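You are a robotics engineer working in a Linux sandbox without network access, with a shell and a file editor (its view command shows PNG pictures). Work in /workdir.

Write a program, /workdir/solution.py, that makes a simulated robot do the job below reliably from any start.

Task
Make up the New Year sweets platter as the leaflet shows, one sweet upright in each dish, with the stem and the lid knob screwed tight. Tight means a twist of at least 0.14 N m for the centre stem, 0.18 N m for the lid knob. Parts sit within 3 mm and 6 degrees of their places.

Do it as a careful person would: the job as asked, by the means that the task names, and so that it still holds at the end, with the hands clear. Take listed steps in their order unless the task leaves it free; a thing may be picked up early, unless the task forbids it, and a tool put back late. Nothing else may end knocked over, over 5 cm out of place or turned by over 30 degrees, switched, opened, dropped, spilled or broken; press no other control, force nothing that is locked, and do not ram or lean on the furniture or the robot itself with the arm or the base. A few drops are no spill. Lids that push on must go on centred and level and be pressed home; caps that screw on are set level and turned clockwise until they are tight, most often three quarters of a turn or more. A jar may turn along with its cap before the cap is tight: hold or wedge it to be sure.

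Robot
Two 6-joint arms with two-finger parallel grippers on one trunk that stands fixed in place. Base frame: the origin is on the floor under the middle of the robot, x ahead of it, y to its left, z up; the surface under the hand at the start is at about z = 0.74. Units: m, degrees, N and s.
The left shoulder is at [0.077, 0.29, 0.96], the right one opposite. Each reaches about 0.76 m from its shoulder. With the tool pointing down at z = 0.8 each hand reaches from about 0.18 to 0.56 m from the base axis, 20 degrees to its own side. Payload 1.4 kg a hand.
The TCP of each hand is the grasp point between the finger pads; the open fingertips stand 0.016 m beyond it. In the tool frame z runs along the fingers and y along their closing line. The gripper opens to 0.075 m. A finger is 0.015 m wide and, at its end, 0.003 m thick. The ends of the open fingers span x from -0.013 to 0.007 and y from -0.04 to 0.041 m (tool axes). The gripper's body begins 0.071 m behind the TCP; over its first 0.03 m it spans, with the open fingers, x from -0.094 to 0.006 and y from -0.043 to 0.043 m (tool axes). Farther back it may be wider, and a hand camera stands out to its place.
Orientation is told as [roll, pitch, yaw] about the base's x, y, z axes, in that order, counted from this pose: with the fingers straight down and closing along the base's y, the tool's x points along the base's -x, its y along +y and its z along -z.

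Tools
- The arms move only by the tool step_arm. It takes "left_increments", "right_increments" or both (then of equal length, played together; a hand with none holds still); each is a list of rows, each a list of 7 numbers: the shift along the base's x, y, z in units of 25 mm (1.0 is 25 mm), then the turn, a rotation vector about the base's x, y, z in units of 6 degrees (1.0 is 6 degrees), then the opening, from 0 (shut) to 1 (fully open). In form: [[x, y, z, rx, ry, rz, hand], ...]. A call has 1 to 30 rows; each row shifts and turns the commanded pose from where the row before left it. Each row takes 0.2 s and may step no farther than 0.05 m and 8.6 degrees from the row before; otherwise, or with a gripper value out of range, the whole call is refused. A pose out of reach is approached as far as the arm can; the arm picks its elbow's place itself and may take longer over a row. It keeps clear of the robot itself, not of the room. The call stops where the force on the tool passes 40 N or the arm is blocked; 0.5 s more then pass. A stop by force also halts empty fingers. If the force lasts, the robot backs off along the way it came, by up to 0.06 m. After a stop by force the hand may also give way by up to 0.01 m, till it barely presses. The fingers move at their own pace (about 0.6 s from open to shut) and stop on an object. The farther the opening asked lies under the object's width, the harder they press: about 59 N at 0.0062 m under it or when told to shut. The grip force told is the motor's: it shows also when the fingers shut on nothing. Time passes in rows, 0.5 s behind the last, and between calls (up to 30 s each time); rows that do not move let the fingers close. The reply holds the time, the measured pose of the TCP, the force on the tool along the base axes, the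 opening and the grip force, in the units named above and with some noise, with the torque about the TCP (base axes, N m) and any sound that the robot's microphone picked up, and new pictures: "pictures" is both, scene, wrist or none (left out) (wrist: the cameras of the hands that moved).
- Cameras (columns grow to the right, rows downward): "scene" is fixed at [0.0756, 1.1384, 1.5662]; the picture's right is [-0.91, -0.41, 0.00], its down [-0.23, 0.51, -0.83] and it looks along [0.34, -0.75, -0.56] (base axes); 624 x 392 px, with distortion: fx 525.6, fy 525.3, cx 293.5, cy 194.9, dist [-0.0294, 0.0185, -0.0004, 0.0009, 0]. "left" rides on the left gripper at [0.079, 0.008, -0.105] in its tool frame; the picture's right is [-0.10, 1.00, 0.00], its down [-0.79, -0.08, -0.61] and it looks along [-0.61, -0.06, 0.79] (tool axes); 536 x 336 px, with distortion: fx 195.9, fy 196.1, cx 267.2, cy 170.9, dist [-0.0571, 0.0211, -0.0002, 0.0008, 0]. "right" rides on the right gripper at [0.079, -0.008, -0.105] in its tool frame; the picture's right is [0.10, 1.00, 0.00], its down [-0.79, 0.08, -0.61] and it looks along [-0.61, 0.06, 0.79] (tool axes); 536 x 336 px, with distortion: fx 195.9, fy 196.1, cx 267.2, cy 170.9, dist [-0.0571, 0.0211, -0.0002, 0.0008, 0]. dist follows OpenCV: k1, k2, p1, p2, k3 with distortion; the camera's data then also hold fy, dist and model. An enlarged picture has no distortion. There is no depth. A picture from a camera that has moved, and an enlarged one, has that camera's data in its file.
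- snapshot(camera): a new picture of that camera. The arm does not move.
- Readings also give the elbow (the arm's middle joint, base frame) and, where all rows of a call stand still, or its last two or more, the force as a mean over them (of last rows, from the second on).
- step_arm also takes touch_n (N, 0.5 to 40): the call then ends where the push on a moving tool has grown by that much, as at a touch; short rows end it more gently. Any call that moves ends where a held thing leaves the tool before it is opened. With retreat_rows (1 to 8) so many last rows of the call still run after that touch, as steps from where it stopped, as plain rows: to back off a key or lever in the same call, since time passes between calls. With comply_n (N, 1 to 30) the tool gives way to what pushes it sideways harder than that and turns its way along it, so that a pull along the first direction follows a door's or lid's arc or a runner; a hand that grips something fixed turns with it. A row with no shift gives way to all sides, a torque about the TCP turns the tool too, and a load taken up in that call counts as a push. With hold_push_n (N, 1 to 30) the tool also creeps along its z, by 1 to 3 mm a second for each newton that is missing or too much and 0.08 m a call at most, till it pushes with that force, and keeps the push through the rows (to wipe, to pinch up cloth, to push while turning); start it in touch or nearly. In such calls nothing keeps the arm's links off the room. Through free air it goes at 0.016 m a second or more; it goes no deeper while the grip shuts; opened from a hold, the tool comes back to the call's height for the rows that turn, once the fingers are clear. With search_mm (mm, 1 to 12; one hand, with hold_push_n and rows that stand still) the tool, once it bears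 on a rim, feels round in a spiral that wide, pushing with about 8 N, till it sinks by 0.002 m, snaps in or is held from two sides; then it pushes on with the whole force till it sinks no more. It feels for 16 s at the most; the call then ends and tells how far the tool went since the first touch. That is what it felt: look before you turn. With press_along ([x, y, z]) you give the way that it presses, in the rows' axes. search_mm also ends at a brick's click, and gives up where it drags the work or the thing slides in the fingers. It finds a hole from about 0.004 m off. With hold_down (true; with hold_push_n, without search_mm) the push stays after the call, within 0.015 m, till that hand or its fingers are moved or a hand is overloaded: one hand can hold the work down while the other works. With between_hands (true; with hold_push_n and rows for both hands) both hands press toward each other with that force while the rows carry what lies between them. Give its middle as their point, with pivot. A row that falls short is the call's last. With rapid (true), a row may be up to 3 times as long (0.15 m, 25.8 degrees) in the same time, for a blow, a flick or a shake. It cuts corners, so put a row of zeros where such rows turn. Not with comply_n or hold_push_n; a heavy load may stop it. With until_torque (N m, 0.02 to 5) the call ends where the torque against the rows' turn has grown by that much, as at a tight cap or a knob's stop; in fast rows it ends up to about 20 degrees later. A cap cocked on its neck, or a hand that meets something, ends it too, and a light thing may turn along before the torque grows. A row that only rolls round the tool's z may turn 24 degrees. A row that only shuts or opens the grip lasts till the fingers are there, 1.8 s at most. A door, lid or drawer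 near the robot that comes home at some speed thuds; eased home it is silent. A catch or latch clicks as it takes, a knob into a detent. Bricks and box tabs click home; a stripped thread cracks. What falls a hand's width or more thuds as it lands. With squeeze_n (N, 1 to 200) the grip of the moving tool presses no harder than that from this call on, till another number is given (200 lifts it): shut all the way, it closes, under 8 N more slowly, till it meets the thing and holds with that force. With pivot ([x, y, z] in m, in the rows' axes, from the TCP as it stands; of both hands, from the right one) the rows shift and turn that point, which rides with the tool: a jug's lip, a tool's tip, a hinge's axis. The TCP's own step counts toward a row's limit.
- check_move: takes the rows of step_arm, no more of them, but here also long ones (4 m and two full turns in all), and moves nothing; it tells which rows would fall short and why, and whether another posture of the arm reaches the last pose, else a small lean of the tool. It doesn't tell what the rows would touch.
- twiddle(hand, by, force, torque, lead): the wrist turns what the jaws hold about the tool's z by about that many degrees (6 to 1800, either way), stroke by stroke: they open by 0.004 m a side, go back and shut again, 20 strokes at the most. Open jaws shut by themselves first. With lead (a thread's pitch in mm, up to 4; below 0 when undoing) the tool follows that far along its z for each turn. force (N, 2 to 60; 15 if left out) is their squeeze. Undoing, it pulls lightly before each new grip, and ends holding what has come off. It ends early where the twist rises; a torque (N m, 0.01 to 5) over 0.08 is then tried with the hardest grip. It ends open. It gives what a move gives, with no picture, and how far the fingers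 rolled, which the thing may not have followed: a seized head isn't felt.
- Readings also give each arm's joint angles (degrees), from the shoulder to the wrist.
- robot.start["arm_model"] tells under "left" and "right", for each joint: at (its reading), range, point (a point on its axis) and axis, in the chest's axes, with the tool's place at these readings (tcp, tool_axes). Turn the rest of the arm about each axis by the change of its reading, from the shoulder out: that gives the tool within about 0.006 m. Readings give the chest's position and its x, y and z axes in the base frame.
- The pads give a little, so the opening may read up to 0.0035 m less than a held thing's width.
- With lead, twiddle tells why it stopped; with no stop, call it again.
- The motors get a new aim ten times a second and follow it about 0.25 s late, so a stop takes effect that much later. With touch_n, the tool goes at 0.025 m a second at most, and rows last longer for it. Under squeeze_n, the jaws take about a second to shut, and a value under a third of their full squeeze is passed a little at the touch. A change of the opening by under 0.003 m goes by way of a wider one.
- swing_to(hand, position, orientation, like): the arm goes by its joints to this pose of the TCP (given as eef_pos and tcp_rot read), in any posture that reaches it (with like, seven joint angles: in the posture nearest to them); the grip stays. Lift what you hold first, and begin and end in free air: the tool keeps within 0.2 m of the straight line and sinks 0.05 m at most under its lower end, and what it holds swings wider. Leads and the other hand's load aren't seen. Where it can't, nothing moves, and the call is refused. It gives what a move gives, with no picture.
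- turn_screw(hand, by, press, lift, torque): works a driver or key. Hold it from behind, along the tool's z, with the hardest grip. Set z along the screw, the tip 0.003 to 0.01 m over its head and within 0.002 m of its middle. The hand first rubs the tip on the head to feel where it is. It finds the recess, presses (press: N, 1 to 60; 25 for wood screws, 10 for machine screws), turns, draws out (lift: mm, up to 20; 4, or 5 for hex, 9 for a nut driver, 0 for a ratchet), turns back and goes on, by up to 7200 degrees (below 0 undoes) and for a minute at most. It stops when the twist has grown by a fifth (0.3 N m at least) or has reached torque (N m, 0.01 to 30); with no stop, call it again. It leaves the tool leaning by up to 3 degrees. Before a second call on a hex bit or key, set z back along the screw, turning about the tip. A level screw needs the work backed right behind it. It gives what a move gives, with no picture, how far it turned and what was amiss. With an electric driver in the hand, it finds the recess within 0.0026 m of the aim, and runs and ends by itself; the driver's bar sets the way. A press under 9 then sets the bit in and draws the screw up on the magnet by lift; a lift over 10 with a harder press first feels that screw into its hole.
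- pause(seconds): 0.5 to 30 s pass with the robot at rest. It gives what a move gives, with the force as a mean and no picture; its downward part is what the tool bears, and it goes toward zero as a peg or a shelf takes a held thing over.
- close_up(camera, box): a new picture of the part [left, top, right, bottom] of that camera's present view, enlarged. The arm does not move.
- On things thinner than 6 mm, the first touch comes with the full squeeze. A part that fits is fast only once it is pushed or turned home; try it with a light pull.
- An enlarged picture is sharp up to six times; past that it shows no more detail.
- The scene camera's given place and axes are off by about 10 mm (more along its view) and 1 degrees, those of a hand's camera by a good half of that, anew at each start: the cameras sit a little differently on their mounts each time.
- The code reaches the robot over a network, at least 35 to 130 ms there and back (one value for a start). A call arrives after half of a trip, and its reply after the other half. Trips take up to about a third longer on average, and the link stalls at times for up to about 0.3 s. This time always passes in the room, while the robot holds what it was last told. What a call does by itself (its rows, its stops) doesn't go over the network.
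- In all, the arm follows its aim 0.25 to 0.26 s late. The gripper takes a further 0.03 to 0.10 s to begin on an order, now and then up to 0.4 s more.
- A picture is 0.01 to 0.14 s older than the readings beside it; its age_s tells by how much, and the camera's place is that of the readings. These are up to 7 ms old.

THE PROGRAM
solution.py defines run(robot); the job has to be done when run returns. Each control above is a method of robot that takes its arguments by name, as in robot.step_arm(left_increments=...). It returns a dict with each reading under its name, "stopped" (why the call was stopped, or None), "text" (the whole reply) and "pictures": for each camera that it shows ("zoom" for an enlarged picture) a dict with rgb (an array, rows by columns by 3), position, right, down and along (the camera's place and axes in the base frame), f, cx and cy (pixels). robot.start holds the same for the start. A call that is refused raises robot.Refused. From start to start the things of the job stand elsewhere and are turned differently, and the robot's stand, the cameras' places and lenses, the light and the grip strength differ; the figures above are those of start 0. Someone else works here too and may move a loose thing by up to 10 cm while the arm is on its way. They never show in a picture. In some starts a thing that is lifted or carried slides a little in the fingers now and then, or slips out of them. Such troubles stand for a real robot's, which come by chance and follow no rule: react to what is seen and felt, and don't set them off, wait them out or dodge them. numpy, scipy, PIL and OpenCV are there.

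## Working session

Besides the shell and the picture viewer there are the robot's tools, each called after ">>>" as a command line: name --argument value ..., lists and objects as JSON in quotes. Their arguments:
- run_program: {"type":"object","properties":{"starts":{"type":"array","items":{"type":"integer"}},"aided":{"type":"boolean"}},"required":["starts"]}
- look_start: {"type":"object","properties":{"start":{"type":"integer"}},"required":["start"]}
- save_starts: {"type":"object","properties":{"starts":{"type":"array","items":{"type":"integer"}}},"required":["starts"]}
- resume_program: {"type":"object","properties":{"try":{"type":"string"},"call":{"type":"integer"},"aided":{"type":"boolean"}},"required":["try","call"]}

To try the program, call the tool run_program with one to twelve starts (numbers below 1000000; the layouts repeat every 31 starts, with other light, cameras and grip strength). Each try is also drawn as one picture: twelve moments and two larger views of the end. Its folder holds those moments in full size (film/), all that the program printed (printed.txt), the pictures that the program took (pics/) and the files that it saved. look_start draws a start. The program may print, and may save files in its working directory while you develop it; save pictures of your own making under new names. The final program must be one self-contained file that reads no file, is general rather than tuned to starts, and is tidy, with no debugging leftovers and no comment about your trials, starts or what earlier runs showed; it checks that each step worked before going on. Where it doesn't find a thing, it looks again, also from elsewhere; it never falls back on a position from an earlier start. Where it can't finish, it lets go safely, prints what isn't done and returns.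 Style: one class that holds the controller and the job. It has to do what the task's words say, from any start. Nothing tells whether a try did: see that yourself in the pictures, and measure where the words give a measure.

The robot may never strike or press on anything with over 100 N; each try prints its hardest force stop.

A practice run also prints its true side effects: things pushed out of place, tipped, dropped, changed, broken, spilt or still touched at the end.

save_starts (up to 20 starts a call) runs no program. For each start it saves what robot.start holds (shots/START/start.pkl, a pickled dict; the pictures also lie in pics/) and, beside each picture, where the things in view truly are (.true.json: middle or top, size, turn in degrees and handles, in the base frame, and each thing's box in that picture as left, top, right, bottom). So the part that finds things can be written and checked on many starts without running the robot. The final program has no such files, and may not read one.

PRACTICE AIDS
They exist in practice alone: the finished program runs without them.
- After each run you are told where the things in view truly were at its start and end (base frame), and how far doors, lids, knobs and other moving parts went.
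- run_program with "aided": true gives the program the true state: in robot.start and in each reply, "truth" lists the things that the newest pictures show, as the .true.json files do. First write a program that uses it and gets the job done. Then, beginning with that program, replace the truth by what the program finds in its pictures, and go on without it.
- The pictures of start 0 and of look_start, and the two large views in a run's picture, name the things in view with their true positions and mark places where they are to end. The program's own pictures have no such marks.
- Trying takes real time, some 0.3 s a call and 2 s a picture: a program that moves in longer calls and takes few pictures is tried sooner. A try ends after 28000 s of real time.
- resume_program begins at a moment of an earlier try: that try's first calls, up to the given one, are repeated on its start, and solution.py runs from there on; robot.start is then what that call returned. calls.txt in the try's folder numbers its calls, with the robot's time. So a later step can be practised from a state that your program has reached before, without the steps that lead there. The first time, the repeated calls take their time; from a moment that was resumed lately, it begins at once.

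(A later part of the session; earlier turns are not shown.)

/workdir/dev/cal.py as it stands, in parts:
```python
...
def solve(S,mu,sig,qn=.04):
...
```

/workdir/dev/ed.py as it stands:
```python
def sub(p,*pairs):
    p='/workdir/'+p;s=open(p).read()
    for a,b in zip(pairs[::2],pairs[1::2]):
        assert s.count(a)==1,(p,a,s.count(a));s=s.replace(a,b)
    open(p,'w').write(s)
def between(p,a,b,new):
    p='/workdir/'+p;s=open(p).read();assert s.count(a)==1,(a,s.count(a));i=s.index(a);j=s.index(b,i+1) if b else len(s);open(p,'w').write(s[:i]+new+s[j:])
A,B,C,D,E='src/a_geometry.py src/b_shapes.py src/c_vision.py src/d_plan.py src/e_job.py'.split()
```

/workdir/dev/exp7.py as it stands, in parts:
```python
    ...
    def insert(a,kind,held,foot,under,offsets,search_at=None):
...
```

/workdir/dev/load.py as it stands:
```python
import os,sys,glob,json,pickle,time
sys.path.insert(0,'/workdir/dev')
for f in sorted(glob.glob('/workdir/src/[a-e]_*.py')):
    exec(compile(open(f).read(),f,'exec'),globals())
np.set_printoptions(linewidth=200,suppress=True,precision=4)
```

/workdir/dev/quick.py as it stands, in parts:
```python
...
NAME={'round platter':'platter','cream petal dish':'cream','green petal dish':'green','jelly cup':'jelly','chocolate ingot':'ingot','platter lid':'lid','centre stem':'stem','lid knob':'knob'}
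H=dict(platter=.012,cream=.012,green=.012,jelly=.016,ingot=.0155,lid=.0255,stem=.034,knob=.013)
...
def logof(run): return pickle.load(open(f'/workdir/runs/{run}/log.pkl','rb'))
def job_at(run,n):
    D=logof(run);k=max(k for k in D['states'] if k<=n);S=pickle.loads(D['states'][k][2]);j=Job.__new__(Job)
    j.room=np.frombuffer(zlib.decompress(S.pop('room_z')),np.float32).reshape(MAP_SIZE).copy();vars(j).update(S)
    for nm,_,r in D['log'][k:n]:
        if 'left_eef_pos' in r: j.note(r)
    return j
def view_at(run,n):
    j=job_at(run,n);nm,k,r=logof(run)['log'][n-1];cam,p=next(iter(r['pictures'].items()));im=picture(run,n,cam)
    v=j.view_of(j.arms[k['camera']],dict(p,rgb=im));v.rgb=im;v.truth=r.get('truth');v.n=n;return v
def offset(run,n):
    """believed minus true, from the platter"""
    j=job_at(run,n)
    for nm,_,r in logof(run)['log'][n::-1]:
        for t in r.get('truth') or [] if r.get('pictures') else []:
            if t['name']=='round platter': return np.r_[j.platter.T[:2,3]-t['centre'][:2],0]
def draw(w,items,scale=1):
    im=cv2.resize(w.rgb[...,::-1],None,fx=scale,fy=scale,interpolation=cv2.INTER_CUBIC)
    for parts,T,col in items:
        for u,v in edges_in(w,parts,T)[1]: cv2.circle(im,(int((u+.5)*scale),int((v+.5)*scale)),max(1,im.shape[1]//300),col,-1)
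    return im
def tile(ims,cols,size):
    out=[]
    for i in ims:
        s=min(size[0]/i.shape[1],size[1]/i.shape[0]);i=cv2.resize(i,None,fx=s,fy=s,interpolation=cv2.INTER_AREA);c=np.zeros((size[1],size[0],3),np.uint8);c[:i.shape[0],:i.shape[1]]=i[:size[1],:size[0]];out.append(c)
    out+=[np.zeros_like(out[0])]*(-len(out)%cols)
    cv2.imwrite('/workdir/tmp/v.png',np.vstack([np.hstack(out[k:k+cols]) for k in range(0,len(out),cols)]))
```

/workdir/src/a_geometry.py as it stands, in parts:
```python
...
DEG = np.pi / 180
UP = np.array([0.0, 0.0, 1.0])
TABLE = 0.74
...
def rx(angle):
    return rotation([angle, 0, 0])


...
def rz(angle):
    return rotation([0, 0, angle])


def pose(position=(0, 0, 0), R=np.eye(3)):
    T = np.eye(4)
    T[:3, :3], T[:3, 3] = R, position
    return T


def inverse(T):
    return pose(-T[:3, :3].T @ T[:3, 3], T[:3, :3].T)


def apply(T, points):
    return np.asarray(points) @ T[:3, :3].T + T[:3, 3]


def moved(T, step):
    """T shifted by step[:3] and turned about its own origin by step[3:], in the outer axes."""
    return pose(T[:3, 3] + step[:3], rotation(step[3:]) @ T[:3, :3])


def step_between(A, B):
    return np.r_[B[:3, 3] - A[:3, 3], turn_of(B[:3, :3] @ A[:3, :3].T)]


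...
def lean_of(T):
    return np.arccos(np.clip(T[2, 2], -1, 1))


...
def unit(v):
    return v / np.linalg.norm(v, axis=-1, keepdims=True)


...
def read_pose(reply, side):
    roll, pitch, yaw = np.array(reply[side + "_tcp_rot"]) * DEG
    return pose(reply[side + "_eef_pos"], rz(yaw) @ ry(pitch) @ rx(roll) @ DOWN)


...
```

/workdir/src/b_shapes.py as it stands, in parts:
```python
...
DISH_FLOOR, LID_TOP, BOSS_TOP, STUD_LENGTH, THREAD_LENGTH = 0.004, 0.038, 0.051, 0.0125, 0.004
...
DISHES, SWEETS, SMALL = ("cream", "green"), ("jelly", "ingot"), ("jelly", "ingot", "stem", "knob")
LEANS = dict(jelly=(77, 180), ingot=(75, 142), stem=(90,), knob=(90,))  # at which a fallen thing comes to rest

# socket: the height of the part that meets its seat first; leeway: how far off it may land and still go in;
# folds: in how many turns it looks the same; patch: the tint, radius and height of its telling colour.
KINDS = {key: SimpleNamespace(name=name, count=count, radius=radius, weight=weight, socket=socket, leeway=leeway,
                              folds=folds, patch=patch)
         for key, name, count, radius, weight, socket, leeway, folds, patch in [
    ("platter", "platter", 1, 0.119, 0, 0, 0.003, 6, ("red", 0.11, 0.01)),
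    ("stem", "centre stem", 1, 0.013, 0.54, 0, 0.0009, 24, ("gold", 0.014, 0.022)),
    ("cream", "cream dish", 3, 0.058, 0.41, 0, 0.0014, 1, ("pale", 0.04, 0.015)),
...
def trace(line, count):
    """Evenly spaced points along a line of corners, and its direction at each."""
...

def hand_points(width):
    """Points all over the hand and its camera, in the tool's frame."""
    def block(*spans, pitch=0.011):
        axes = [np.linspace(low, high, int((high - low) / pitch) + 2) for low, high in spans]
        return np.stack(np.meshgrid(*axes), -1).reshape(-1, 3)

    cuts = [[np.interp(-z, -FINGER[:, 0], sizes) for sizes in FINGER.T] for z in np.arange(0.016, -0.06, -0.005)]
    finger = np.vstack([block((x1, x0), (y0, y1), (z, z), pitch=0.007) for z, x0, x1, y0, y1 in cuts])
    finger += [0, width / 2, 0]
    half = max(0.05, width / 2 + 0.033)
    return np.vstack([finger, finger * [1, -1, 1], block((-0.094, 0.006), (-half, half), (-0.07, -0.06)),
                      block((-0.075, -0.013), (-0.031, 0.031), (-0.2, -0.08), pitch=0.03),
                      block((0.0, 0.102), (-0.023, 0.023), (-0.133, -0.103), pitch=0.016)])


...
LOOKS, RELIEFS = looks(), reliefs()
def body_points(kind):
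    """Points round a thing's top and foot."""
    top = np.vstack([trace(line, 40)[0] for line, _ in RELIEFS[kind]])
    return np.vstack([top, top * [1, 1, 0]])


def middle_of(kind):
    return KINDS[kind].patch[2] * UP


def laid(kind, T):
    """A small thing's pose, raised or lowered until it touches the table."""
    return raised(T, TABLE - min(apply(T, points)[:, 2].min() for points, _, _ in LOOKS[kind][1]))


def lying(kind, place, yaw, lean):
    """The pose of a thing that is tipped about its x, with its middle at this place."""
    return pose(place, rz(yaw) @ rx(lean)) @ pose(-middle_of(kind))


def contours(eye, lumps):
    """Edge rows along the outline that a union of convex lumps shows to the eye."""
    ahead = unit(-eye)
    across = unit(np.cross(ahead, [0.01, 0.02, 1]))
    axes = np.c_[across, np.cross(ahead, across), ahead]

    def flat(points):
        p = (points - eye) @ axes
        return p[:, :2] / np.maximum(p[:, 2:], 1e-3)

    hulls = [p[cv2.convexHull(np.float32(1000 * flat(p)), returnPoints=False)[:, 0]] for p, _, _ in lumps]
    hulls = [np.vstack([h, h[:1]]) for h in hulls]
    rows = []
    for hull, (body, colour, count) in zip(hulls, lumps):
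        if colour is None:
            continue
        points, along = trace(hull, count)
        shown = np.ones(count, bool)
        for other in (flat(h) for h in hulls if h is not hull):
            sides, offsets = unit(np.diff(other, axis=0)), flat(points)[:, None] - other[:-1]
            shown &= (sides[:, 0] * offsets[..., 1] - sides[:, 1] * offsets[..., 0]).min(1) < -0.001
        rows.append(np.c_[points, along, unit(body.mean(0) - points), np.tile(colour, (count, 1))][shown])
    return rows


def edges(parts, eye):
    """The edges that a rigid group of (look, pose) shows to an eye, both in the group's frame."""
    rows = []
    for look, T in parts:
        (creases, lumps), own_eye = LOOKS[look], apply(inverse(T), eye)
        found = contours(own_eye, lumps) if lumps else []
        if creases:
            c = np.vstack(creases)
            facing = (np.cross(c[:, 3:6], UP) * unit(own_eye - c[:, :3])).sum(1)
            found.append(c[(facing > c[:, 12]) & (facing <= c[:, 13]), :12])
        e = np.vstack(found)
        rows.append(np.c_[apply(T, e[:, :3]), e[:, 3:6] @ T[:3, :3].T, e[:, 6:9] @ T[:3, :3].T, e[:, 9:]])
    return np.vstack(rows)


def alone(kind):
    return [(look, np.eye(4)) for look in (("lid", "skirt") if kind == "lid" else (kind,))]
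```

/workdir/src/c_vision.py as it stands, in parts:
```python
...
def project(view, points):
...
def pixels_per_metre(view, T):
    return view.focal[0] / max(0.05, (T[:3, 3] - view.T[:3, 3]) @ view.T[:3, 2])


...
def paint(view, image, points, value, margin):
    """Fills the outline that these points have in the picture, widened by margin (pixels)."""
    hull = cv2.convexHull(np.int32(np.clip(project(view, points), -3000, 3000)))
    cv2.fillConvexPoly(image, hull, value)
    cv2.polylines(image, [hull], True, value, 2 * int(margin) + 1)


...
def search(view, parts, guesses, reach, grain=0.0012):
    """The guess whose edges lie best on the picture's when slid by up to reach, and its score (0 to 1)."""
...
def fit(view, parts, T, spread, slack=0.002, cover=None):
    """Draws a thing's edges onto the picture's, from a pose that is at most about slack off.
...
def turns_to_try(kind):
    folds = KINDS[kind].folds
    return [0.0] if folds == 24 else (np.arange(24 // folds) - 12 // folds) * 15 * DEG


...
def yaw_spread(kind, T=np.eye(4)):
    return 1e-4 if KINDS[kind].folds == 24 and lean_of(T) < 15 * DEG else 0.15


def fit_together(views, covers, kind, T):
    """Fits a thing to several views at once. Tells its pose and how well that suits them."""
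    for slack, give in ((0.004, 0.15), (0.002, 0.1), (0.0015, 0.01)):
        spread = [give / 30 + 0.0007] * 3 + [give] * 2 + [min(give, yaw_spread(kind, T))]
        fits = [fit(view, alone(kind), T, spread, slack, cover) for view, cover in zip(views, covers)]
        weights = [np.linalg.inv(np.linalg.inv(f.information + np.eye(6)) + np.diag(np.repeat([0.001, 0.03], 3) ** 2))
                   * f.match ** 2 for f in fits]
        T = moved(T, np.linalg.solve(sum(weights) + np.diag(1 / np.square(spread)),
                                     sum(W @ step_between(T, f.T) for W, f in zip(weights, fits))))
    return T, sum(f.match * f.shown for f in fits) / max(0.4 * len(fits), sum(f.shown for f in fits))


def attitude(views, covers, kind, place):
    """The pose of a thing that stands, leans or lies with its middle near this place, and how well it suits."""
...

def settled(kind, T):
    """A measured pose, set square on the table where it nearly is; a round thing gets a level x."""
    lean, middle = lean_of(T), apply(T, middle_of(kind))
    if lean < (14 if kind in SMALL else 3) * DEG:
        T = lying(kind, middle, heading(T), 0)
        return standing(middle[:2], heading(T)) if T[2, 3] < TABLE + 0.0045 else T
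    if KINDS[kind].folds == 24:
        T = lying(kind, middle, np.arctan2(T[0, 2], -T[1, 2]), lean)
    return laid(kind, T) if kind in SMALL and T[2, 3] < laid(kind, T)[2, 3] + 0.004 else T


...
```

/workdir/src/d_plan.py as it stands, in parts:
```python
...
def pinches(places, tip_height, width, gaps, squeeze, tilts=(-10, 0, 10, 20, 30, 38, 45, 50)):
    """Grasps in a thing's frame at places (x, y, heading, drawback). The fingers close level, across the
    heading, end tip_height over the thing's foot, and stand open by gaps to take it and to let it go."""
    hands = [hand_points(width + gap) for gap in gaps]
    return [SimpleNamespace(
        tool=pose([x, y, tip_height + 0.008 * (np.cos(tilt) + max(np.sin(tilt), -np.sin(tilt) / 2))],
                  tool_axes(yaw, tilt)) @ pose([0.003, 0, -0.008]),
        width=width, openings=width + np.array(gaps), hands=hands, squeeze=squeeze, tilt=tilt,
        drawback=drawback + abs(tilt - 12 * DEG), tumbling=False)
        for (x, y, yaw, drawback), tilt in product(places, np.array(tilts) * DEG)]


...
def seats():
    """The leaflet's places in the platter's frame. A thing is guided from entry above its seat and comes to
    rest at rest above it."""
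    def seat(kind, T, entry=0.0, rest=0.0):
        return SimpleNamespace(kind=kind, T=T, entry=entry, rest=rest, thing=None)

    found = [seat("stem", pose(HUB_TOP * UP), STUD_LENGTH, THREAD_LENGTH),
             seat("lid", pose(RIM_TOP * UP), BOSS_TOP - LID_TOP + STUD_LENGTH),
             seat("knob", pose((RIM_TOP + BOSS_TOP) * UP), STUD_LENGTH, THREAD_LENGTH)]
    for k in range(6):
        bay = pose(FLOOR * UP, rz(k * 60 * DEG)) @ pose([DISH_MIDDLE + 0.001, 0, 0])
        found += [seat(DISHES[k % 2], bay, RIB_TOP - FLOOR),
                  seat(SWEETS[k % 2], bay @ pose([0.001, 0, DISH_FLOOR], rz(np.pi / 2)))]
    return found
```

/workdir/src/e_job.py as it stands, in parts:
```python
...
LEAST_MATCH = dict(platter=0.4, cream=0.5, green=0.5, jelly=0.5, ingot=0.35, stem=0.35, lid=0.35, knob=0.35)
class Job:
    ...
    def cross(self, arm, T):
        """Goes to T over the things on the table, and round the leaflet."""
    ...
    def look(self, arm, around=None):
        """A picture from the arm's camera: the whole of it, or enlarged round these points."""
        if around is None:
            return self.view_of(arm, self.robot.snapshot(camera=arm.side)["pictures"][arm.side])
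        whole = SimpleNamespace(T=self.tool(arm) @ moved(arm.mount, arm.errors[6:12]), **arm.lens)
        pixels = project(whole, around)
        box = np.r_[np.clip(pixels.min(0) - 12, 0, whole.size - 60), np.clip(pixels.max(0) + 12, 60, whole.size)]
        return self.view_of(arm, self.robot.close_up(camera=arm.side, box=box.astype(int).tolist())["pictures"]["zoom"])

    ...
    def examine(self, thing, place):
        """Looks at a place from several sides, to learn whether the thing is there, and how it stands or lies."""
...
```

```bash
cd /workdir && cat > tmp/k2.py <<'E'
import sys;sys.path.insert(0,'/workdir/dev')
from quick import *
for run in sys.argv[1:]:
    L=logof(run)['log'];G=[]
    for n,(nm,kw,r) in enumerate(L):
        if nm=='step_arm':
            s='left' if 'left_increments' in kw else 'right'
            P=apply(read_pose(r,s),hand_points(r[s+'_grip_width']));p=P[P[:,0].argmin()];G.append(p)
            if "robot's body" in r['text']: print(run,n+1,p.round(3))
    G=np.array(G);print(run,'least x',G[np.argsort(G[:,0])[:1]].round(3),'low ones',G[G[:,2]<.93][np.argsort(G[G[:,2]<.93][:,0])[:1]].round(3))
E
python3 tmp/k2.py 022_start11 023_start12 023_start16 022_start10 023_start0 023_start8; grep -h "attitude" runs/023_start*/out.txt | wc -l; for r in runs/023_start*; do grep "attitude" $r/out.txt | sed "s/^/$(basename $r) /" ; done | sed 's/  */ /g; s/err mm //' | awk '{print}' | grep -v "views 0" | grep "cream\|green\|lid" | cut -c1-170 | head -70
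```

```text
022_start11 745 [ 0.151 -0.351  0.876]
022_start11 least x [[0.118 0.334 1.074]] low ones [[ 0.142 -0.348  0.91 ]]
023_start12 458 [0.158 0.138 0.837]
023_start12 482 [0.16  0.105 0.816]
023_start12 512 [0.161 0.118 0.857]
023_start12 least x [[0.127 0.34  1.072]] low ones [[0.154 0.145 0.842]]
023_start16 787 [ 0.165 -0.256  0.876]
023_start16 least x [[ 0.125 -0.342  1.073]] low ones [[ 0.144 -0.246  0.923]]
022_start10 least x [[0.127 0.337 1.075]] low ones [[0.204 0.134 0.911]]
023_start0 least x [[ 0.127 -0.336  1.077]] low ones [[ 0.212 -0.078  0.911]]
023_start8 least x [[0.128 0.336 1.074]] low ones [[0.231 0.202 0.903]]
169
023_start0 408 830.8 attitude cream views 3 match 0.55 [504.8 299.9 2.3 y-55] [-24.6 19.6] z 18.3 yaw 116.1 tilt est 12.0 true 26
023_start0 423 854.0 attitude cream views 3 match 0.55 [530.0 279.8 5.7 y-154] [-0.8 -1.2] z 21.7 yaw 17.2 tilt est 9.6 true 26
023_start0 441 883.7 attitude cream views 3 match 0.53 [536.6 278.5 -0.4 y-153] [ 4.7 -2. ] z 15.6 yaw 18.2 tilt est 13.9 true 26
023_start0 454 905.7 attitude cream views 3 match 0.51 [724.2 132.6 11.4 y-140] [ 80.9 -85.6] z 11.4 yaw 27.6 tilt est 5.5 true 0
023_start0 471 937.8 attitude cream views 3 match 0.24 [704.7 -145.2 1.3 y62] [ 61.1 -362.5] z 1.3 yaw -130.3 tilt est 2.6 true 0
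023_start0 484 958.2 attitude cream views 3 match 0.30 [700.8 -33.5 1.0 y51] [ 57.8 -249. ] z 1.0 yaw -140.8 tilt est 6.6 true 0
023_start0 557 1092.7 attitude cream views 3 match 1.00 [517.4 190.0 -0.3 y-168] [-2.5 9.1] z -0.3 yaw 0.5 tilt est 0.3 true 0
023_start0 722 1376.6 attitude green views 3 match 0.96 [559.8 244.4 10.4 y62] [-2.7 9.5] z 23.4 yaw -1.5 tilt est 21.1 true 21
023_start0 1086 2026.5 attitude lid views 3 match 0.89 [578.1 -299.2 -0.4 y-0] [4. 6.7] z -0.4 yaw 0.0 tilt est 0.1 true 0
023_start1 680 1334.0 attitude lid views 3 match 0.97 [568.9 -366.2 -1.1 y-0] [3. 5.9] z -1.1 yaw 0.0 tilt est 0.4 true 0
023_start10 253 461.4 attitude cream views 3 match 0.98 [477.5 36.2 29.9 y-151] [-15.6 -1.6] z -0.1 yaw -1.8 tilt est 1.0 true 0
023_start10 650 1180.7 attitude lid views 3 match 0.86 [503.1 -284.9 0.2 y-0] [-14. -2.9] z 0.2 yaw 0.0 tilt est 0.2 true 0
023_start12 282 556.2 attitude cream views 3 match 0.98 [303.3 265.4 0.7 y8] [ 1.1 -5.6] z 0.7 yaw -1.2 tilt est 1.3 true 0
023_start12 377 722.1 attitude green views 3 match 1.00 [479.4 137.1 11.9 y40] [ -2.3 -10. ] z 14.9 yaw -1.5 tilt est 16.6 true 17
023_start12 565 1116.0 attitude green views 3 match 1.00 [364.2 150.6 9.6 y112] [-1. -8.5] z 9.6 yaw -1.1 tilt est 13.5 true 13
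023_start12 619 1228.1 attitude green views 3 match 1.00 [369.3 177.1 -0.9 y-49] [ 0.3 -8.9] z -0.9 yaw -0.8 tilt est 0.1 true 0
023_start12 665 1322.5 attitude green views 3 match 0.99 [336.0 215.7 -1.0 y-33] [ 1. -7.3] z -1.0 yaw -1.4 tilt est 0.1 true 0
023_start16 738 1381.7 attitude lid views 3 match 0.24 [476.5 -93.8 4.1 y0] [ 8.7 -5.7] z 13.1 yaw 0.0 tilt est 4.4 true 12
023_start17 316 607.4 attitude cream views 3 match 0.85 [482.6 117.7 8.8 y-36] [-3.2 10.6] z 2.8 yaw 0.4 tilt est 6.0 true 10
023_start17 434 806.0 attitude cream views 3 match 1.00 [521.3 163.1 0.3 y-135] [-13.8 8.1] z 0.3 yaw 0.6 tilt est 0.3 true 0
023_start17 559 1023.9 attitude green views 3 match 1.00 [645.6 522.9 -0.4 y-46] [-15.4 9.8] z -0.4 yaw 0.5 tilt est 0.2 true 0
023_start17 607 1107.7 attitude green views 3 match 1.00 [522.6 234.7 0.0 y-80] [-14.4 7.7] z 0.0 yaw -0.2 tilt est 0.1 true 0
023_start17 1570 2134.2 attitude lid views 3 match 0.89 [568.5 -335.0 -2.7 y-0] [-14.2 4.2] z -2.7 yaw 0.0 tilt est 0.8 true 0
023_start17 1749 2431.3 attitude lid views 3 match 0.87 [418.0 50.3 21.2 y0] [-11. 5.3] z 0.2 yaw 0.0 tilt est 0.0 true 0
023_start18 413 751.5 attitude cream views 3 match 0.71 [448.8 80.6 2.1 y123] [ 1.3 -8.2] z -2.9 yaw -0.3 tilt est 11.9 true 7
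023_start18 470 860.3 attitude cream views 3 match 0.99 [424.9 83.1 16.1 y107] [-6.9 -6. ] z 2.1 yaw -1.0 tilt est 0.8 true 1
023_start18 582 1048.4 attitude green views 3 match 0.93 [412.1 68.6 28.8 y-166] [-7. -6.2] z -1.2 yaw -1.4 tilt est 0.9 true 0
023_start19 174 329.1 attitude cream views 3 match 1.00 [608.3 172.9 0.6 y178] [ 3.3 -4.1] z 0.6 yaw -0.4 tilt est 0.2 true 0
023_start19 423 787.4 attitude green views 3 match 0.96 [506.5 -259.6 -1.0 y-79] [-0.7 -5.6] z -1.0 yaw -1.0 tilt est 0.9 true 0
023_start19 765 1409.2 attitude lid views 3 match 0.87 [572.3 -230.8 -0.7 y-0] [-0.4 -6.8] z -0.7 yaw 0.0 tilt est 0.8 true 0
023_start3 325 593.8 attitude green views 3 match 0.91 [400.8 62.0 29.8 y-167] [-8.1 5. ] z -0.2 yaw 0.7 tilt est 0.4 true 0
023_start3 998 1919.0 attitude lid views 3 match 0.48 [430.2 -116.8 8.7 y-0] [-2.3 4.1] z 12.7 yaw 0.0 tilt est 4.3 true 9
023_start6 255 503.3 attitude cream views 3 match 0.29 [612.3 -273.9 -7.3 y1] [ 91.4 -378.5] z -5.3 yaw -38.7 tilt est 2.0 true 19
023_start6 271 531.5 attitude cream views 3 match 0.49 [514.9 112.4 7.5 y47] [-4.8 8. ] z 9.5 yaw 7.5 tilt est 6.4 true 19
023_start6 289 561.4 attitude cream views 3 match 0.49 [512.5 112.2 10.8 y47] [-7.2 7.8] z 12.8 yaw 6.8 tilt est 6.2 true 19
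023_start6 353 679.1 attitude cream views 3 match 0.26 [508.0 -450.5 -14.2 y-151] [ -13.6 -554.6] z -12.2 yaw 169.0 tilt est 4.8 true 19
023_start6 389 739.9 attitude cream views 3 match 0.96 [369.0 180.4 0.9 y-99] [ 4.1 -1.5] z 0.9 yaw -0.2 tilt est 0.6 true 0
023_start6 436 831.9 attitude cream views 3 match 1.00 [672.1 311.0 1.0 y-162] [6. 0.] z 1.0 yaw -0.7 tilt est 0.2 true 0
023_start6 468 887.9 attitude cream views 3 match 1.00 [668.9 312.1 1.4 y-160] [5.8 0.1] z 1.4 yaw -0.3 tilt est 0.2 true 0
023_start8 346 646.0 attitude lid views 3 match 0.91 [577.3 -338.0 0.3 y-0] [0.3 7.9] z 0.3 yaw 0.0 tilt est 0.1 true 0
```

```bash
cd /workdir && cat > tmp/a1.py <<'E'
"""collect the cases of examine() from run 023"""
import sys;sys.path.insert(0,'/workdir/dev')
from quick import *
import glob,re,os
cases=[]
for f in sorted(glob.glob('/workdir/runs/023_start*/out.txt')):
    run=f.split('/')[-2];L=logof(run)['log'];lead=None;seen=set()
    for l in open(f):
        w=l.split()
        if len(w)>4 and w[2]=='leads' and '[[' in l: lead=np.array(eval(l[l.index('[['):]))/1e3
        if len(w)>5 and w[2]=='attitude' and w[5]=='3':
            n=int(w[0]);kind=w[3];zs=[k for k in range(n,n-22,-1) if L[k-1][0]=='close_up'][:3][::-1]
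            est=np.array(re.search(r'\[([-\d. ]+) y',l).group(1).split(),float)/1e3
            place=lead[np.linalg.norm(lead[:,:2]-est[:2],axis=1).argmin()]
            views=[view_at(run,k) for k in zs];off=offset(run,n)
            tr=[t for v in views for t in v.truth or [] if NAME.get(t['name'])==kind]
            t=min(tr,key=lambda t:np.linalg.norm(t['centre'][:2]+off[:2]-place[:2])) if tr else None
            real=t is not None and np.linalg.norm(t['centre'][:2]+off[:2]-place[:2])<0.045
            if real and t['tilt']<2 and kind not in SMALL: continue
            key=(kind,tuple((place*30).round()),real and t['tilt'])
            if key in seen: continue
            seen.add(key)
            j=job_at(run,n);me=[o for o in j.things if o.kind==kind and not o.done]
            others=[(o.kind,o.T) for o in j.things if not o.lost and o.kind not in('platter','lid') and o.T is not None and any(NAME.get(u['name'])==o.kind and np.linalg.norm(u['centre'][:2]+off[:2]-o.T[:2,3])<.012 and (not real or u['centre']!=t['centre']) for v in views for u in v.truth or [])]
            for v in views: v.arm=None;v.image=None;v.free=np.uint8(v.free)
            cases.append(dict(run=run,n=n,kind=kind,place=place,views=views,truth=t if real else None,off=off,others=others,line=l.strip(),platter=j.platter.T))
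pickle.dump(cases,open('/workdir/tmp/att.pkl','wb'));print(len(cases),sum(c['truth'] is not None for c in cases))
E
time python3 tmp/a1.py; ls -la tmp/att.pkl
```

```text
126 97
-rw-r--r-- 1 agent agent 269834574 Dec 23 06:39 tmp/att.pkl
real	0m23.204s
user	0m21.142s
sys	0m1.572s
```

```bash
cd /workdir && cat > tmp/a2.py <<'E'
"""attitude on the collected cases: a2.py [kinds] [all]"""
import sys;sys.path.insert(0,'/workdir/dev')
from quick import *
import time,multiprocessing as mp
cv2.setNumThreads(1)
C=pickle.load(open('/workdir/tmp/att.pkl','rb'))
def prep(c):
    vs=[SimpleNamespace(**vars(v)) for v in c['views']];cov=[]
    for v in vs:
        v.image=cv2.GaussianBlur(np.float32(v.rgb),(0,0),.6);v.free=np.float32(v.free);cover=np.zeros(v.image.shape[:2],np.float32)
        for p in sorted([apply(T,body_points(k)) for k,T in c['others']],key=lambda p:p[:,2].max()):
            if ((p-v.T[:3,3])@v.T[:3,2]).min()>.03: paint(v,cover,p,float(p[:,2].max()),1)
        cov.append(cover)
    return vs,cov
def one(i):
    c=C[i];vs,cov=prep(c);t0=time.time();T,m=attitude(vs,cov,c['kind'],c['place']);t=c['truth']
    if t is None: return i,m,None,f"{i} {c['run'][4:]} {c['n']} {c['kind']} FALSE m {m:.2f}",T
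    e=(apply(T,[0,0,H[c['kind']]])-t['centre']-c['off'])*1e3;ok=np.linalg.norm(e[:2])<7 and abs(e[2])<7 and abs(lean_of(T)/DEG-t['tilt'])<(10 if c['kind'] in SMALL else 4)
    return i,m,ok,f"{i} {c['run'][4:]} {c['n']} {c['kind']} m {m:.2f} e {e.round()} lean {lean_of(T)/DEG:.0f}/{t['tilt']} z{t['foot_top_z'][0]} {'' if ok else 'WRONG'} {time.time()-t0:.0f}s",T
if __name__=='__main__':
    kinds=[k for k in KINDS if k in sys.argv] or list(KINDS)
    with mp.Pool(2) as p: R=p.map(one,[i for i,c in enumerate(C) if c['kind'] in kinds],1)
    pickle.dump({r[0]:r[4] for r in R},open('/workdir/tmp/att_out.pkl','wb'))
    for k in kinds:
        r=[x for x in R if C[x[0]]['kind']==k]
        if r: print(k,'right',sorted(round(float(x[1]),2) for x in r if x[2]),'| wrong',sorted(round(float(x[1]),2) for x in r if x[2] is not None and not x[2]),'| false',sorted(round(float(x[1]),2) for x in r if x[2] is None))
    for i,m,ok,s,_ in R:
        if 'all' in sys.argv or (ok is not None and (not ok or m<LEAST_MATCH[C[i]['kind']]+.17)): print(s)
E
time python3 tmp/a2.py
```

```text
stem right [0.68, 0.68, 0.7, 0.73, 0.74, 0.76, 0.76, 0.88] | wrong [0.62, 0.63, 0.81] | false []
cream right [] | wrong [0.53, 0.56, 0.57, 0.68, 0.85] | false [0.24, 0.25, 0.26, 0.3, 0.53, 0.54]
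green right [0.96, 1.0, 1.0] | wrong [] | false []
jelly right [0.6, 0.65, 0.68, 0.69, 0.76, 0.77, 0.77, 0.78, 0.78, 0.78, 0.8, 0.83, 0.84, 0.86, 0.87, 0.87, 0.87, 0.88, 0.89, 0.89, 0.9, 0.9, 0.9, 0.92, 0.93, 0.93, 0.95, 0.95, 0.96, 0.97] | wrong [0.2, 0.27, 0.82] | false [0.07]
ingot right [0.6, 0.63, 0.63, 0.68, 0.8, 0.83, 0.84, 0.85, 0.87, 0.87, 0.88, 0.89, 0.9, 0.91, 0.93, 0.93, 0.93, 0.93, 0.95, 0.96, 0.96, 0.97, 0.97] | wrong [0.18, 0.71] | false [0.0, 0.24, 0.31, 0.32, 0.32, 0.4, 0.41, 0.43, 0.45, 0.67]
lid right [] | wrong [0.23, 0.53] | false [0.03]
knob right [0.59, 0.61, 0.67, 0.67, 0.69, 0.73, 0.73, 0.74, 0.74, 0.74] | wrong [0.02, 0.55, 0.58, 0.6, 0.62, 0.64, 0.72, 0.76] | false [0.0, 0.0, 0.03, 0.1, 0.1, 0.14, 0.24, 0.26, 0.43, 0.54, 0.56]
8 start0 423 cream m 0.57 e [-6.  1.  3.] lean 16/26 z0.724 WRONG 1s
9 start0 441 cream m 0.53 e [-5.  5. -3.] lean 19/26 z0.724 WRONG 1s
21 start1 1103 knob m 0.02 e [ 49. -13. -68.] lean 91/90 z0.794 WRONG 1s
34 start12 148 jelly m 0.27 e [-6.  8. 27.] lean 142/0 z0.74 WRONG 2s
40 start12 1010 knob m 0.55 e [-1.  4. -9.] lean 175/0 z0.807 WRONG 2s
42 start12 1073 knob m 0.64 e [1. 4. 4.] lean 12/0 z0.74 WRONG 1s
47 start16 738 lid m 0.23 e [ 10. -10. -27.] lean 8/12 z0.731 WRONG 0s
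48 start16 817 knob m 0.72 e [ 1.  2. -6.] lean 171/0 z0.74 WRONG 2s
53 start17 316 cream m 0.85 e [11.  3. -6.] lean 6/10 z0.746 WRONG 1s
58 start17 950 ingot m 0.18 e [-43. -27. 158.] lean 175/0 z0.74 WRONG 4s
66 start18 255 stem m 0.81 e [-7. -2.  4.] lean 6/0 z0.74 WRONG 2s
67 start18 413 cream m 0.68 e [ 10.  -1. -12.] lean 12/7 z0.745 WRONG 2s
68 start18 824 jelly m 0.65 e [ 1. -1.  1.] lean 74/78 z0.736  3s
89 start3 858 ingot m 0.71 e [ 6. -2. -3.] lean 141/75 z0.739 WRONG 3s
90 start3 998 lid m 0.53 e [ 4. -1. -6.] lean 2/9 z0.736 WRONG 0s
91 start3 1080 knob m 0.60 e [  7.   2. -14.] lean 170/90 z0.735 WRONG 3s
92 start3 1660 knob m 0.58 e [2. 3. 8.] lean 13/90 z0.735 WRONG 2s
98 start6 271 cream m 0.56 e [-10.  11.  -3.] lean 7/19 z0.738 WRONG 2s
102 start6 1360 knob m 0.62 e [ 1.  2. -2.] lean 16/0 z0.74 WRONG 3s
106 start8 146 jelly m 0.60 e [-2. -0.  1.] lean 78/77 z0.724  4s
108 start8 224 jelly m 0.20 e [ 11. -20.  -5.] lean 48/0 z0.74 WRONG 3s
109 start8 315 stem m 0.62 e [14.  5. -6.] lean 90/90 z0.735 WRONG 4s
110 start8 623 jelly m 0.82 e [ 9. -2.  1.] lean 0/0 z0.74 WRONG 3s
117 start9 180 stem m 0.63 e [ -3.  -0. -25.] lean 176/0 z0.74 WRONG 3s
125 start9 1233 knob m 0.76 e [-2. -0. -7.] lean 180/0 z0.74 WRONG 1s
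real	2m53.859s
user	3m54.876s
sys	0m0.557s
```

```bash
cd /workdir && cat > tmp/a3.py <<'E'
import sys;sys.path.insert(0,'/workdir/tmp')
from a2 import *
O=pickle.load(open('/workdir/tmp/att_out.pkl','rb'));ims=[]
for i in map(int,sys.argv[1:]):
    c=C[i]
    for v in prep(c)[0]:
        im=draw(v,[(alone(c['kind']),O[i],(0,0,255))],2);p=project(v,apply(O[i],middle_of(c['kind'])))*2;r=int(2*(KINDS[c['kind']].radius*1.3+.015)*pixels_per_metre(v,O[i]))
        im=cv2.getRectSubPix(im,(2*r,2*r),tuple(map(float,p)));im=cv2.resize(im,(260,260),interpolation=cv2.INTER_AREA);cv2.putText(im,f"{i} t{c['truth'] and c['truth']['tilt']}",(3,18),0,.6,(255,255,255),2);ims.append(im)
tile(ims,6,(260,260))
E
python3 tmp/a3.py 40 42 48 91 92 102 125 89
```

```text
(no output)
```

View /workdir/tmp/v.png

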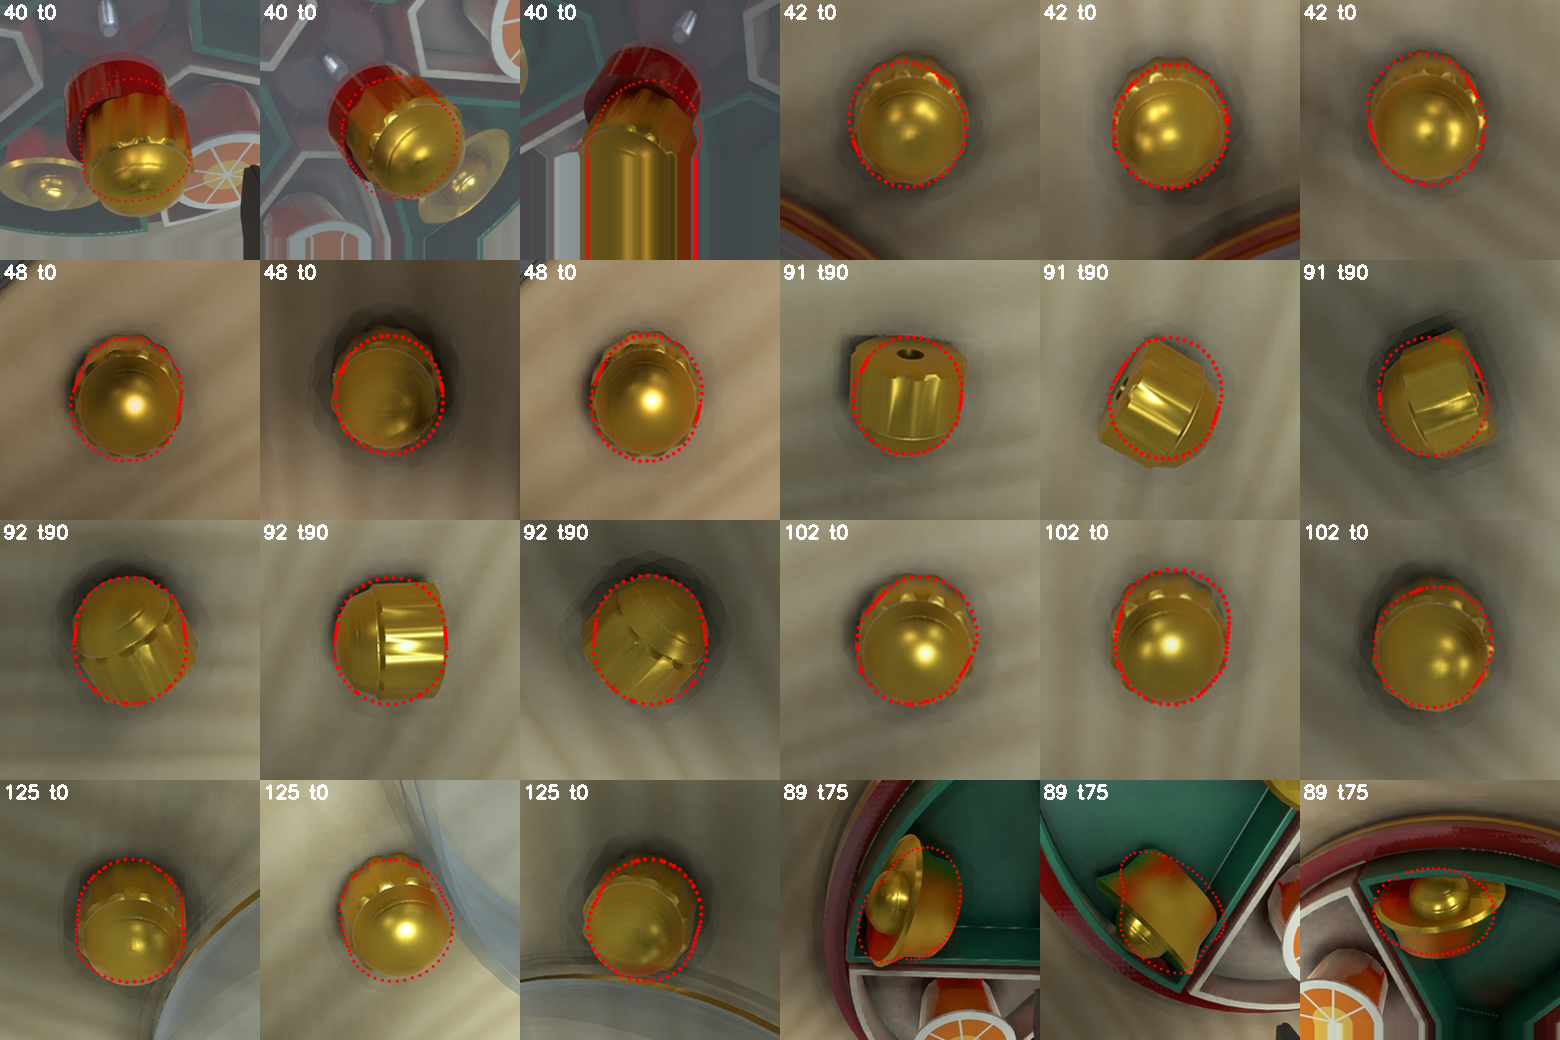

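```bash
cd /workdir && cat > tmp/ed11.py <<'E'
import sys;sys.path.insert(0,'/workdir/dev')
from ed import *
sub(B,'''        if creases:
            c = np.vstack(creases)
            facing = (np.cross(c[:, 3:6], UP) * unit(own_eye - c[:, :3])).sum(1)
            found.append(c[(facing > c[:, 12]) & (facing <= c[:, 13]), :12])''','''        if creases:
            c = np.vstack(creases)
            sight = unit(own_eye - c[:, :3])
            facing, above = (np.cross(c[:, 3:6], UP) * sight).sum(1), (sight[:, 2] > 0.1) | (not lumps)
            found.append(c[(facing > c[:, 12]) & (facing <= c[:, 13]) & above, :12])''',
'''def lying(kind, place, yaw, lean):
    """The pose of a thing that is tipped about its x, with its middle at this place."""
    return pose(place, rz(yaw) @ rx(lean)) @ pose(-middle_of(kind))''',
'''def lying(kind, place, yaw, lean, spin=0.0):
    """The pose of a thing that is spun about its z and then tipped, with its middle at this place."""
    return pose(place, rz(yaw) @ rx(lean) @ rz(spin)) @ pose(-middle_of(kind))''',
'''def hand_points(width):
    """Points all over the hand and its camera, in the tool's frame."""''','''def hand_points(width, stroke=0.0):
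    """Points all over the hand and its camera, and where its fingers go to close by stroke, in the tool's frame."""''',
'''block((x1, x0), (y0, y1), (z, z), pitch=0.007) for z, x0, x1, y0, y1 in cuts])''','''block((x1, x0), (y0 - stroke / 2, y1), (z, z), pitch=0.006)
                        for z, x0, x1, y0, y1 in cuts])''')
sub(D,'hands = [hand_points(width + gap) for gap in gaps]','hands = [hand_points(width + gap, gap - 0.003) for gap in gaps]',
'bay @ pose([0.001, 0, DISH_FLOOR], rz(np.pi / 2))','bay @ pose([0.0055, 0, DISH_FLOOR], rz(np.pi / 2))')
between(C,'def fit_together(','def settled(','''def fit_together(views, covers, kind, T, firm):
    """Fits a thing to several views at once, at a firm lean or a free one. Tells its pose and how well that suits."""
    for slack, give in ((0.004, 0.15), (0.002, 0.1), (0.0015, 0.01)):
        spread = [give / 30 + 0.0007] * 3 + [0.005 if firm else give] * 2 + [min(give, yaw_spread(kind, T))]
        fits = [fit(view, alone(kind), T, spread, slack, cover) for view, cover in zip(views, covers)]
        weights = [np.linalg.inv(np.linalg.inv(f.information + np.eye(6)) + np.diag(np.repeat([0.001, 0.03], 3) ** 2))
                   * f.match ** 2 for f in fits]
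        T = moved(T, np.linalg.solve(sum(weights) + np.diag(1 / np.square(spread)),
                                     sum(W @ step_between(T, f.T) for W, f in zip(weights, fits))))
    return T, sum(f.match * f.shown for f in fits) / max(0.4 * len(fits), sum(f.shown for f in fits))


def triangulated(views, kind, place, turn):
    """Where the views together show a thing that is turned in this way, and how clearly."""
    reach = 0.014 + KINDS[kind].radius / 4
    slid = [search(view, alone(kind), [lying(kind, place, *turn)], reach, 0.0015) for view in views]
    sights = [unit(apply(T, middle_of(kind)) - view.T[:3, 3]) for view, (T, _) in zip(views, slid)]
    across = [(np.eye(3) - np.outer(sight, sight)) * score for sight, (_, score) in zip(sights, slid)]
    crossing = np.linalg.solve(sum(across) + 1e-3 * np.eye(3),
                               sum(A @ view.T[:3, 3] for A, view in zip(across, views)) + 1e-3 * place)
    return lying(kind, crossing, *turn), sum(score for _, score in slid)


def attitude(views, covers, kind, place):
    """The pose of a thing that stands, leans or lies with its middle near this place, and how well it suits.
    Poses in which the thing can rest are preferred."""
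    def likelihood(fitted):
        T, match = fitted
        unrest = np.abs(lean_of(T) / DEG - [0, *LEANS.get(kind, ())]).min()
        sunk = (laid(kind, T)[2, 3] if kind in SMALL else TABLE) - T[2, 3]
        return match - 0.005 * min(unrest, 16) - 30 * max(0, sunk - 0.004)

    fits = []
    for lean in LEANS_TO_TRY[kind]:
        if lean == 0:
            turns = [(yaw, 0) for yaw in turns_to_try(kind)]
        elif kind in DISHES:
            turns = np.array([(yaw, lean, spin) for yaw in range(0, 360, 60) for spin in range(0, 360, 20)]) * DEG
        else:
            count = 1 if lean == 180 else 8 if lean < 30 and kind != "ingot" else 18
            turns = [(yaw, lean * DEG) for yaw in np.arange(count) * 2 * np.pi / count]
        tries = sorted((triangulated(views, kind, place, turn) for turn in turns), key=lambda item: -item[1])
        fits += [fit_together(views, covers, kind, T, lean == 0) for T, _ in tries[:2 + len(tries) // 6][:6]]
    return max(fits, key=likelihood)


''')
sub(B,'''knob=(90,))  # at which a fallen thing comes to rest
''','''knob=(90,))  # at which a fallen thing comes to rest
LEANS_TO_TRY = dict(cream=(0, 16), green=(0, 16), lid=(0, 10), stem=(0, 25, 60, 90), knob=(0, 35, 90),
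                    jelly=(0, 25, 50, 77, 110, 145, 180), ingot=(0, 25, 50, 75, 110, 142))
''')
E
python3 tmp/ed11.py && time python3 tmp/a2.py
```

```text
/workdir/src/c_vision.py:90: RuntimeWarning: invalid value encountered in scalar divide
  if total[v, u] / len(pixels) > best[0]:
/workdir/src/c_vision.py:90: RuntimeWarning: invalid value encountered in scalar divide
  if total[v, u] / len(pixels) > best[0]:
multiprocessing.pool.RemoteTraceback: 
"""
Traceback (most recent call last):
  File "/workdir/tmp/a2.py", line 16, in one
    c=C[i];vs,cov=prep(c);t0=time.time();T,m=attitude(vs,cov,c['kind'],c['place']);t=c['truth']
                                             ~~~~~~~~^^^^^^^^^^^^^^^^^^^^^^^^^^^^^
  File "/workdir/src/c_vision.py", line 236, in attitude
    fits += [fit_together(views, covers, kind, T, lean == 0) for T, _ in tries[:2 + len(tries) // 6][:6]]
             ~~~~~~~~~~~~^^^^^^^^^^^^^^^^^^^^^^^^^^^^^^^^^^^
  File "/workdir/src/c_vision.py", line 198, in fit_together
    fits = [fit(view, alone(kind), T, spread, slack, cover) for view, cover in zip(views, covers)]
            ~~~^^^^^^^^^^^^^^^^^^^^^^^^^^^^^^^^^^^^^^^^^^^^
  File "/workdir/src/c_vision.py", line 109, in fit
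    profiles = sum(sample(view.image, lines + k * 2 * pitch * along) for k in (-1, 0, 1)) / 3
               ~~~^^^^^^^^^^^^^^^^^^^^^^^^^^^^^^^^^^^^^^^^^^^^^^^^^^^^^^^^^^^^^^^^^^^^^^^
  File "/workdir/src/c_vision.py", line 109, in <genexpr>
    profiles = sum(sample(view.image, lines + k * 2 * pitch * along) for k in (-1, 0, 1)) / 3
                   ~~~~~~^^^^^^^^^^^^^^^^^^^^^^^^^^^^^^^^^^^^^^^^^^^
  File "/workdir/src/c_vision.py", line 43, in sample
    return cv2.remap(image, pixels[..., 0], pixels[..., 1], cv2.INTER_LINEAR)
           ~~~~~~~~~^^^^^^^^^^^^^^^^^^^^^^^^^^^^^^^^^^^^^^^^^^^^^^^^^^^^^^^^^
cv2.error: OpenCV(4.12.0) /io/opencv/modules/imgproc/src/imgwarp.cpp:1703: error: (-215:Assertion failed) !_map1.empty() in function 'remap'

"""

The above exception was the direct cause of the following exception:

Traceback (most recent call last):
  File "/workdir/tmp/a2.py", line 22, in <module>
    with mp.Pool(2) as p: R=p.map(one,[i for i,c in enumerate(C) if c['kind'] in kinds],1)
                            ~~~~~^^^^^^^^^^^^^^^^^^^^^^^^^^^^^^^^^^^^^^^^^^^^^^^^^^^^^^^^^
cv2.error: OpenCV(4.12.0) /io/opencv/modules/imgproc/src/imgwarp.cpp:1703: error: (-215:Assertion failed) !_map1.empty() in function 'remap'


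real	6m5.698s
user	8m19.714s
sys	0m0.727s
```

```bash
cd /workdir && cat > tmp/ed12.py <<'E'
import sys;sys.path.insert(0,'/workdir/dev')
from ed import *
between(B,'def contours(','def alone(','''def contours(eye, creases, lumps):
    """The edge rows that a thing shows to an eye: the outline of its lumps, and its creases."""
    ahead = unit(-eye)
    across = unit(np.cross(ahead, [0.01, 0.02, 1]))
    axes = np.c_[across, np.cross(ahead, across), ahead]

    def flat(points):
        p = (points - eye) @ axes
        return p[:, :2] / np.maximum(p[:, 2:], 1e-3)

    def beside(points, hull):
        sides, offsets = unit(np.diff(flat(hull), axis=0)), flat(points)[:, None] - flat(hull)[:-1]
        return (sides[:, 0] * offsets[..., 1] - sides[:, 1] * offsets[..., 0]).min(1) < -0.001

    hulls = [p[cv2.convexHull(np.float32(1000 * flat(p)), returnPoints=False)[:, 0]] for p, _, _ in lumps]
    hulls, rows = [np.vstack([h, h[:1]]) for h in hulls], []
    for hull, (body, colour, count) in zip(hulls, lumps):
        if colour is not None:
            points, along = trace(hull, count)
            shown = np.all([np.ones(count), *(beside(points, other) for other in hulls if other is not hull)], axis=0)
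            rows.append(np.c_[points, along, unit(body.mean(0) - points), np.tile(colour, (count, 1))][shown])
    for c in creases:
        facing = (np.cross(c[:, 3:6], UP) * unit(eye - c[:, :3])).sum(1)
        shown = beside(c[:, :3], hulls[0]) if hulls and eye[2] < c[0, 2] else True
        rows.append(c[shown & (facing > c[:, 12]) & (facing <= c[:, 13]), :12])
    return np.vstack(rows)


def edges(parts, eye):
    """The edges that a rigid group of (look, pose) shows to an eye, both in the group's frame."""
    rows = []
    for look, T in parts:
        e = contours(apply(inverse(T), eye), *LOOKS[look])
        rows.append(np.c_[apply(T, e[:, :3]), e[:, 3:6] @ T[:3, :3].T, e[:, 6:9] @ T[:3, :3].T, e[:, 9:]])
    return np.vstack(rows)


''')
E
python3 tmp/ed12.py && time timeout 560 python3 tmp/a2.py stem cream green lid knob
```

```text
stem right [0.56, 0.65, 0.68, 0.72, 0.74, 0.74, 0.76, 0.79, 0.87] | wrong [0.68, 0.83] | false []
cream right [0.99, 0.99, 0.99] | wrong [0.56, 0.61] | false [0.24, 0.25, 0.35, 0.47, 0.49, 0.57]
green right [0.96, 1.0, 1.0] | wrong [] | false []
lid right [0.91, 0.93] | wrong [] | false [0.02]
knob right [0.56, 0.56, 0.65, 0.66, 0.68, 0.69, 0.7, 0.71, 0.71, 0.72, 0.72, 0.73, 0.74, 0.77] | wrong [0.0, 0.62, 0.64, 0.78] | false [0.0, 0.01, 0.01, 0.14, 0.15, 0.22, 0.24, 0.35, 0.39, 0.56, 0.56]
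8 start0 423 cream m 0.56 e [-4. -3. -1.] lean 14/26 z0.724 WRONG 8s
9 start0 441 cream m 0.61 e [-13.  -3.   8.] lean 23/26 z0.724 WRONG 3s
16 start0 1399 knob m 0.64 e [ 8. -1.  1.] lean 0/0 z0.74 WRONG 3s
21 start1 1103 knob m 0.00 e [ 46.  -2. -62.] lean 90/90 z0.794 WRONG 3s
41 start12 1042 knob m 0.62 e [ 6.  4. -1.] lean 94/90 z0.735 WRONG 3s
48 start16 817 knob m 0.78 e [0. 1. 9.] lean 0/0 z0.74 WRONG 5s
66 start18 255 stem m 0.83 e [-8. -3.  4.] lean 7/0 z0.74 WRONG 3s
109 start8 315 stem m 0.68 e [ 9.  3. -2.] lean 89/90 z0.735 WRONG 4s
real	1m50.400s
user	2m35.806s
sys	0m0.467s
```

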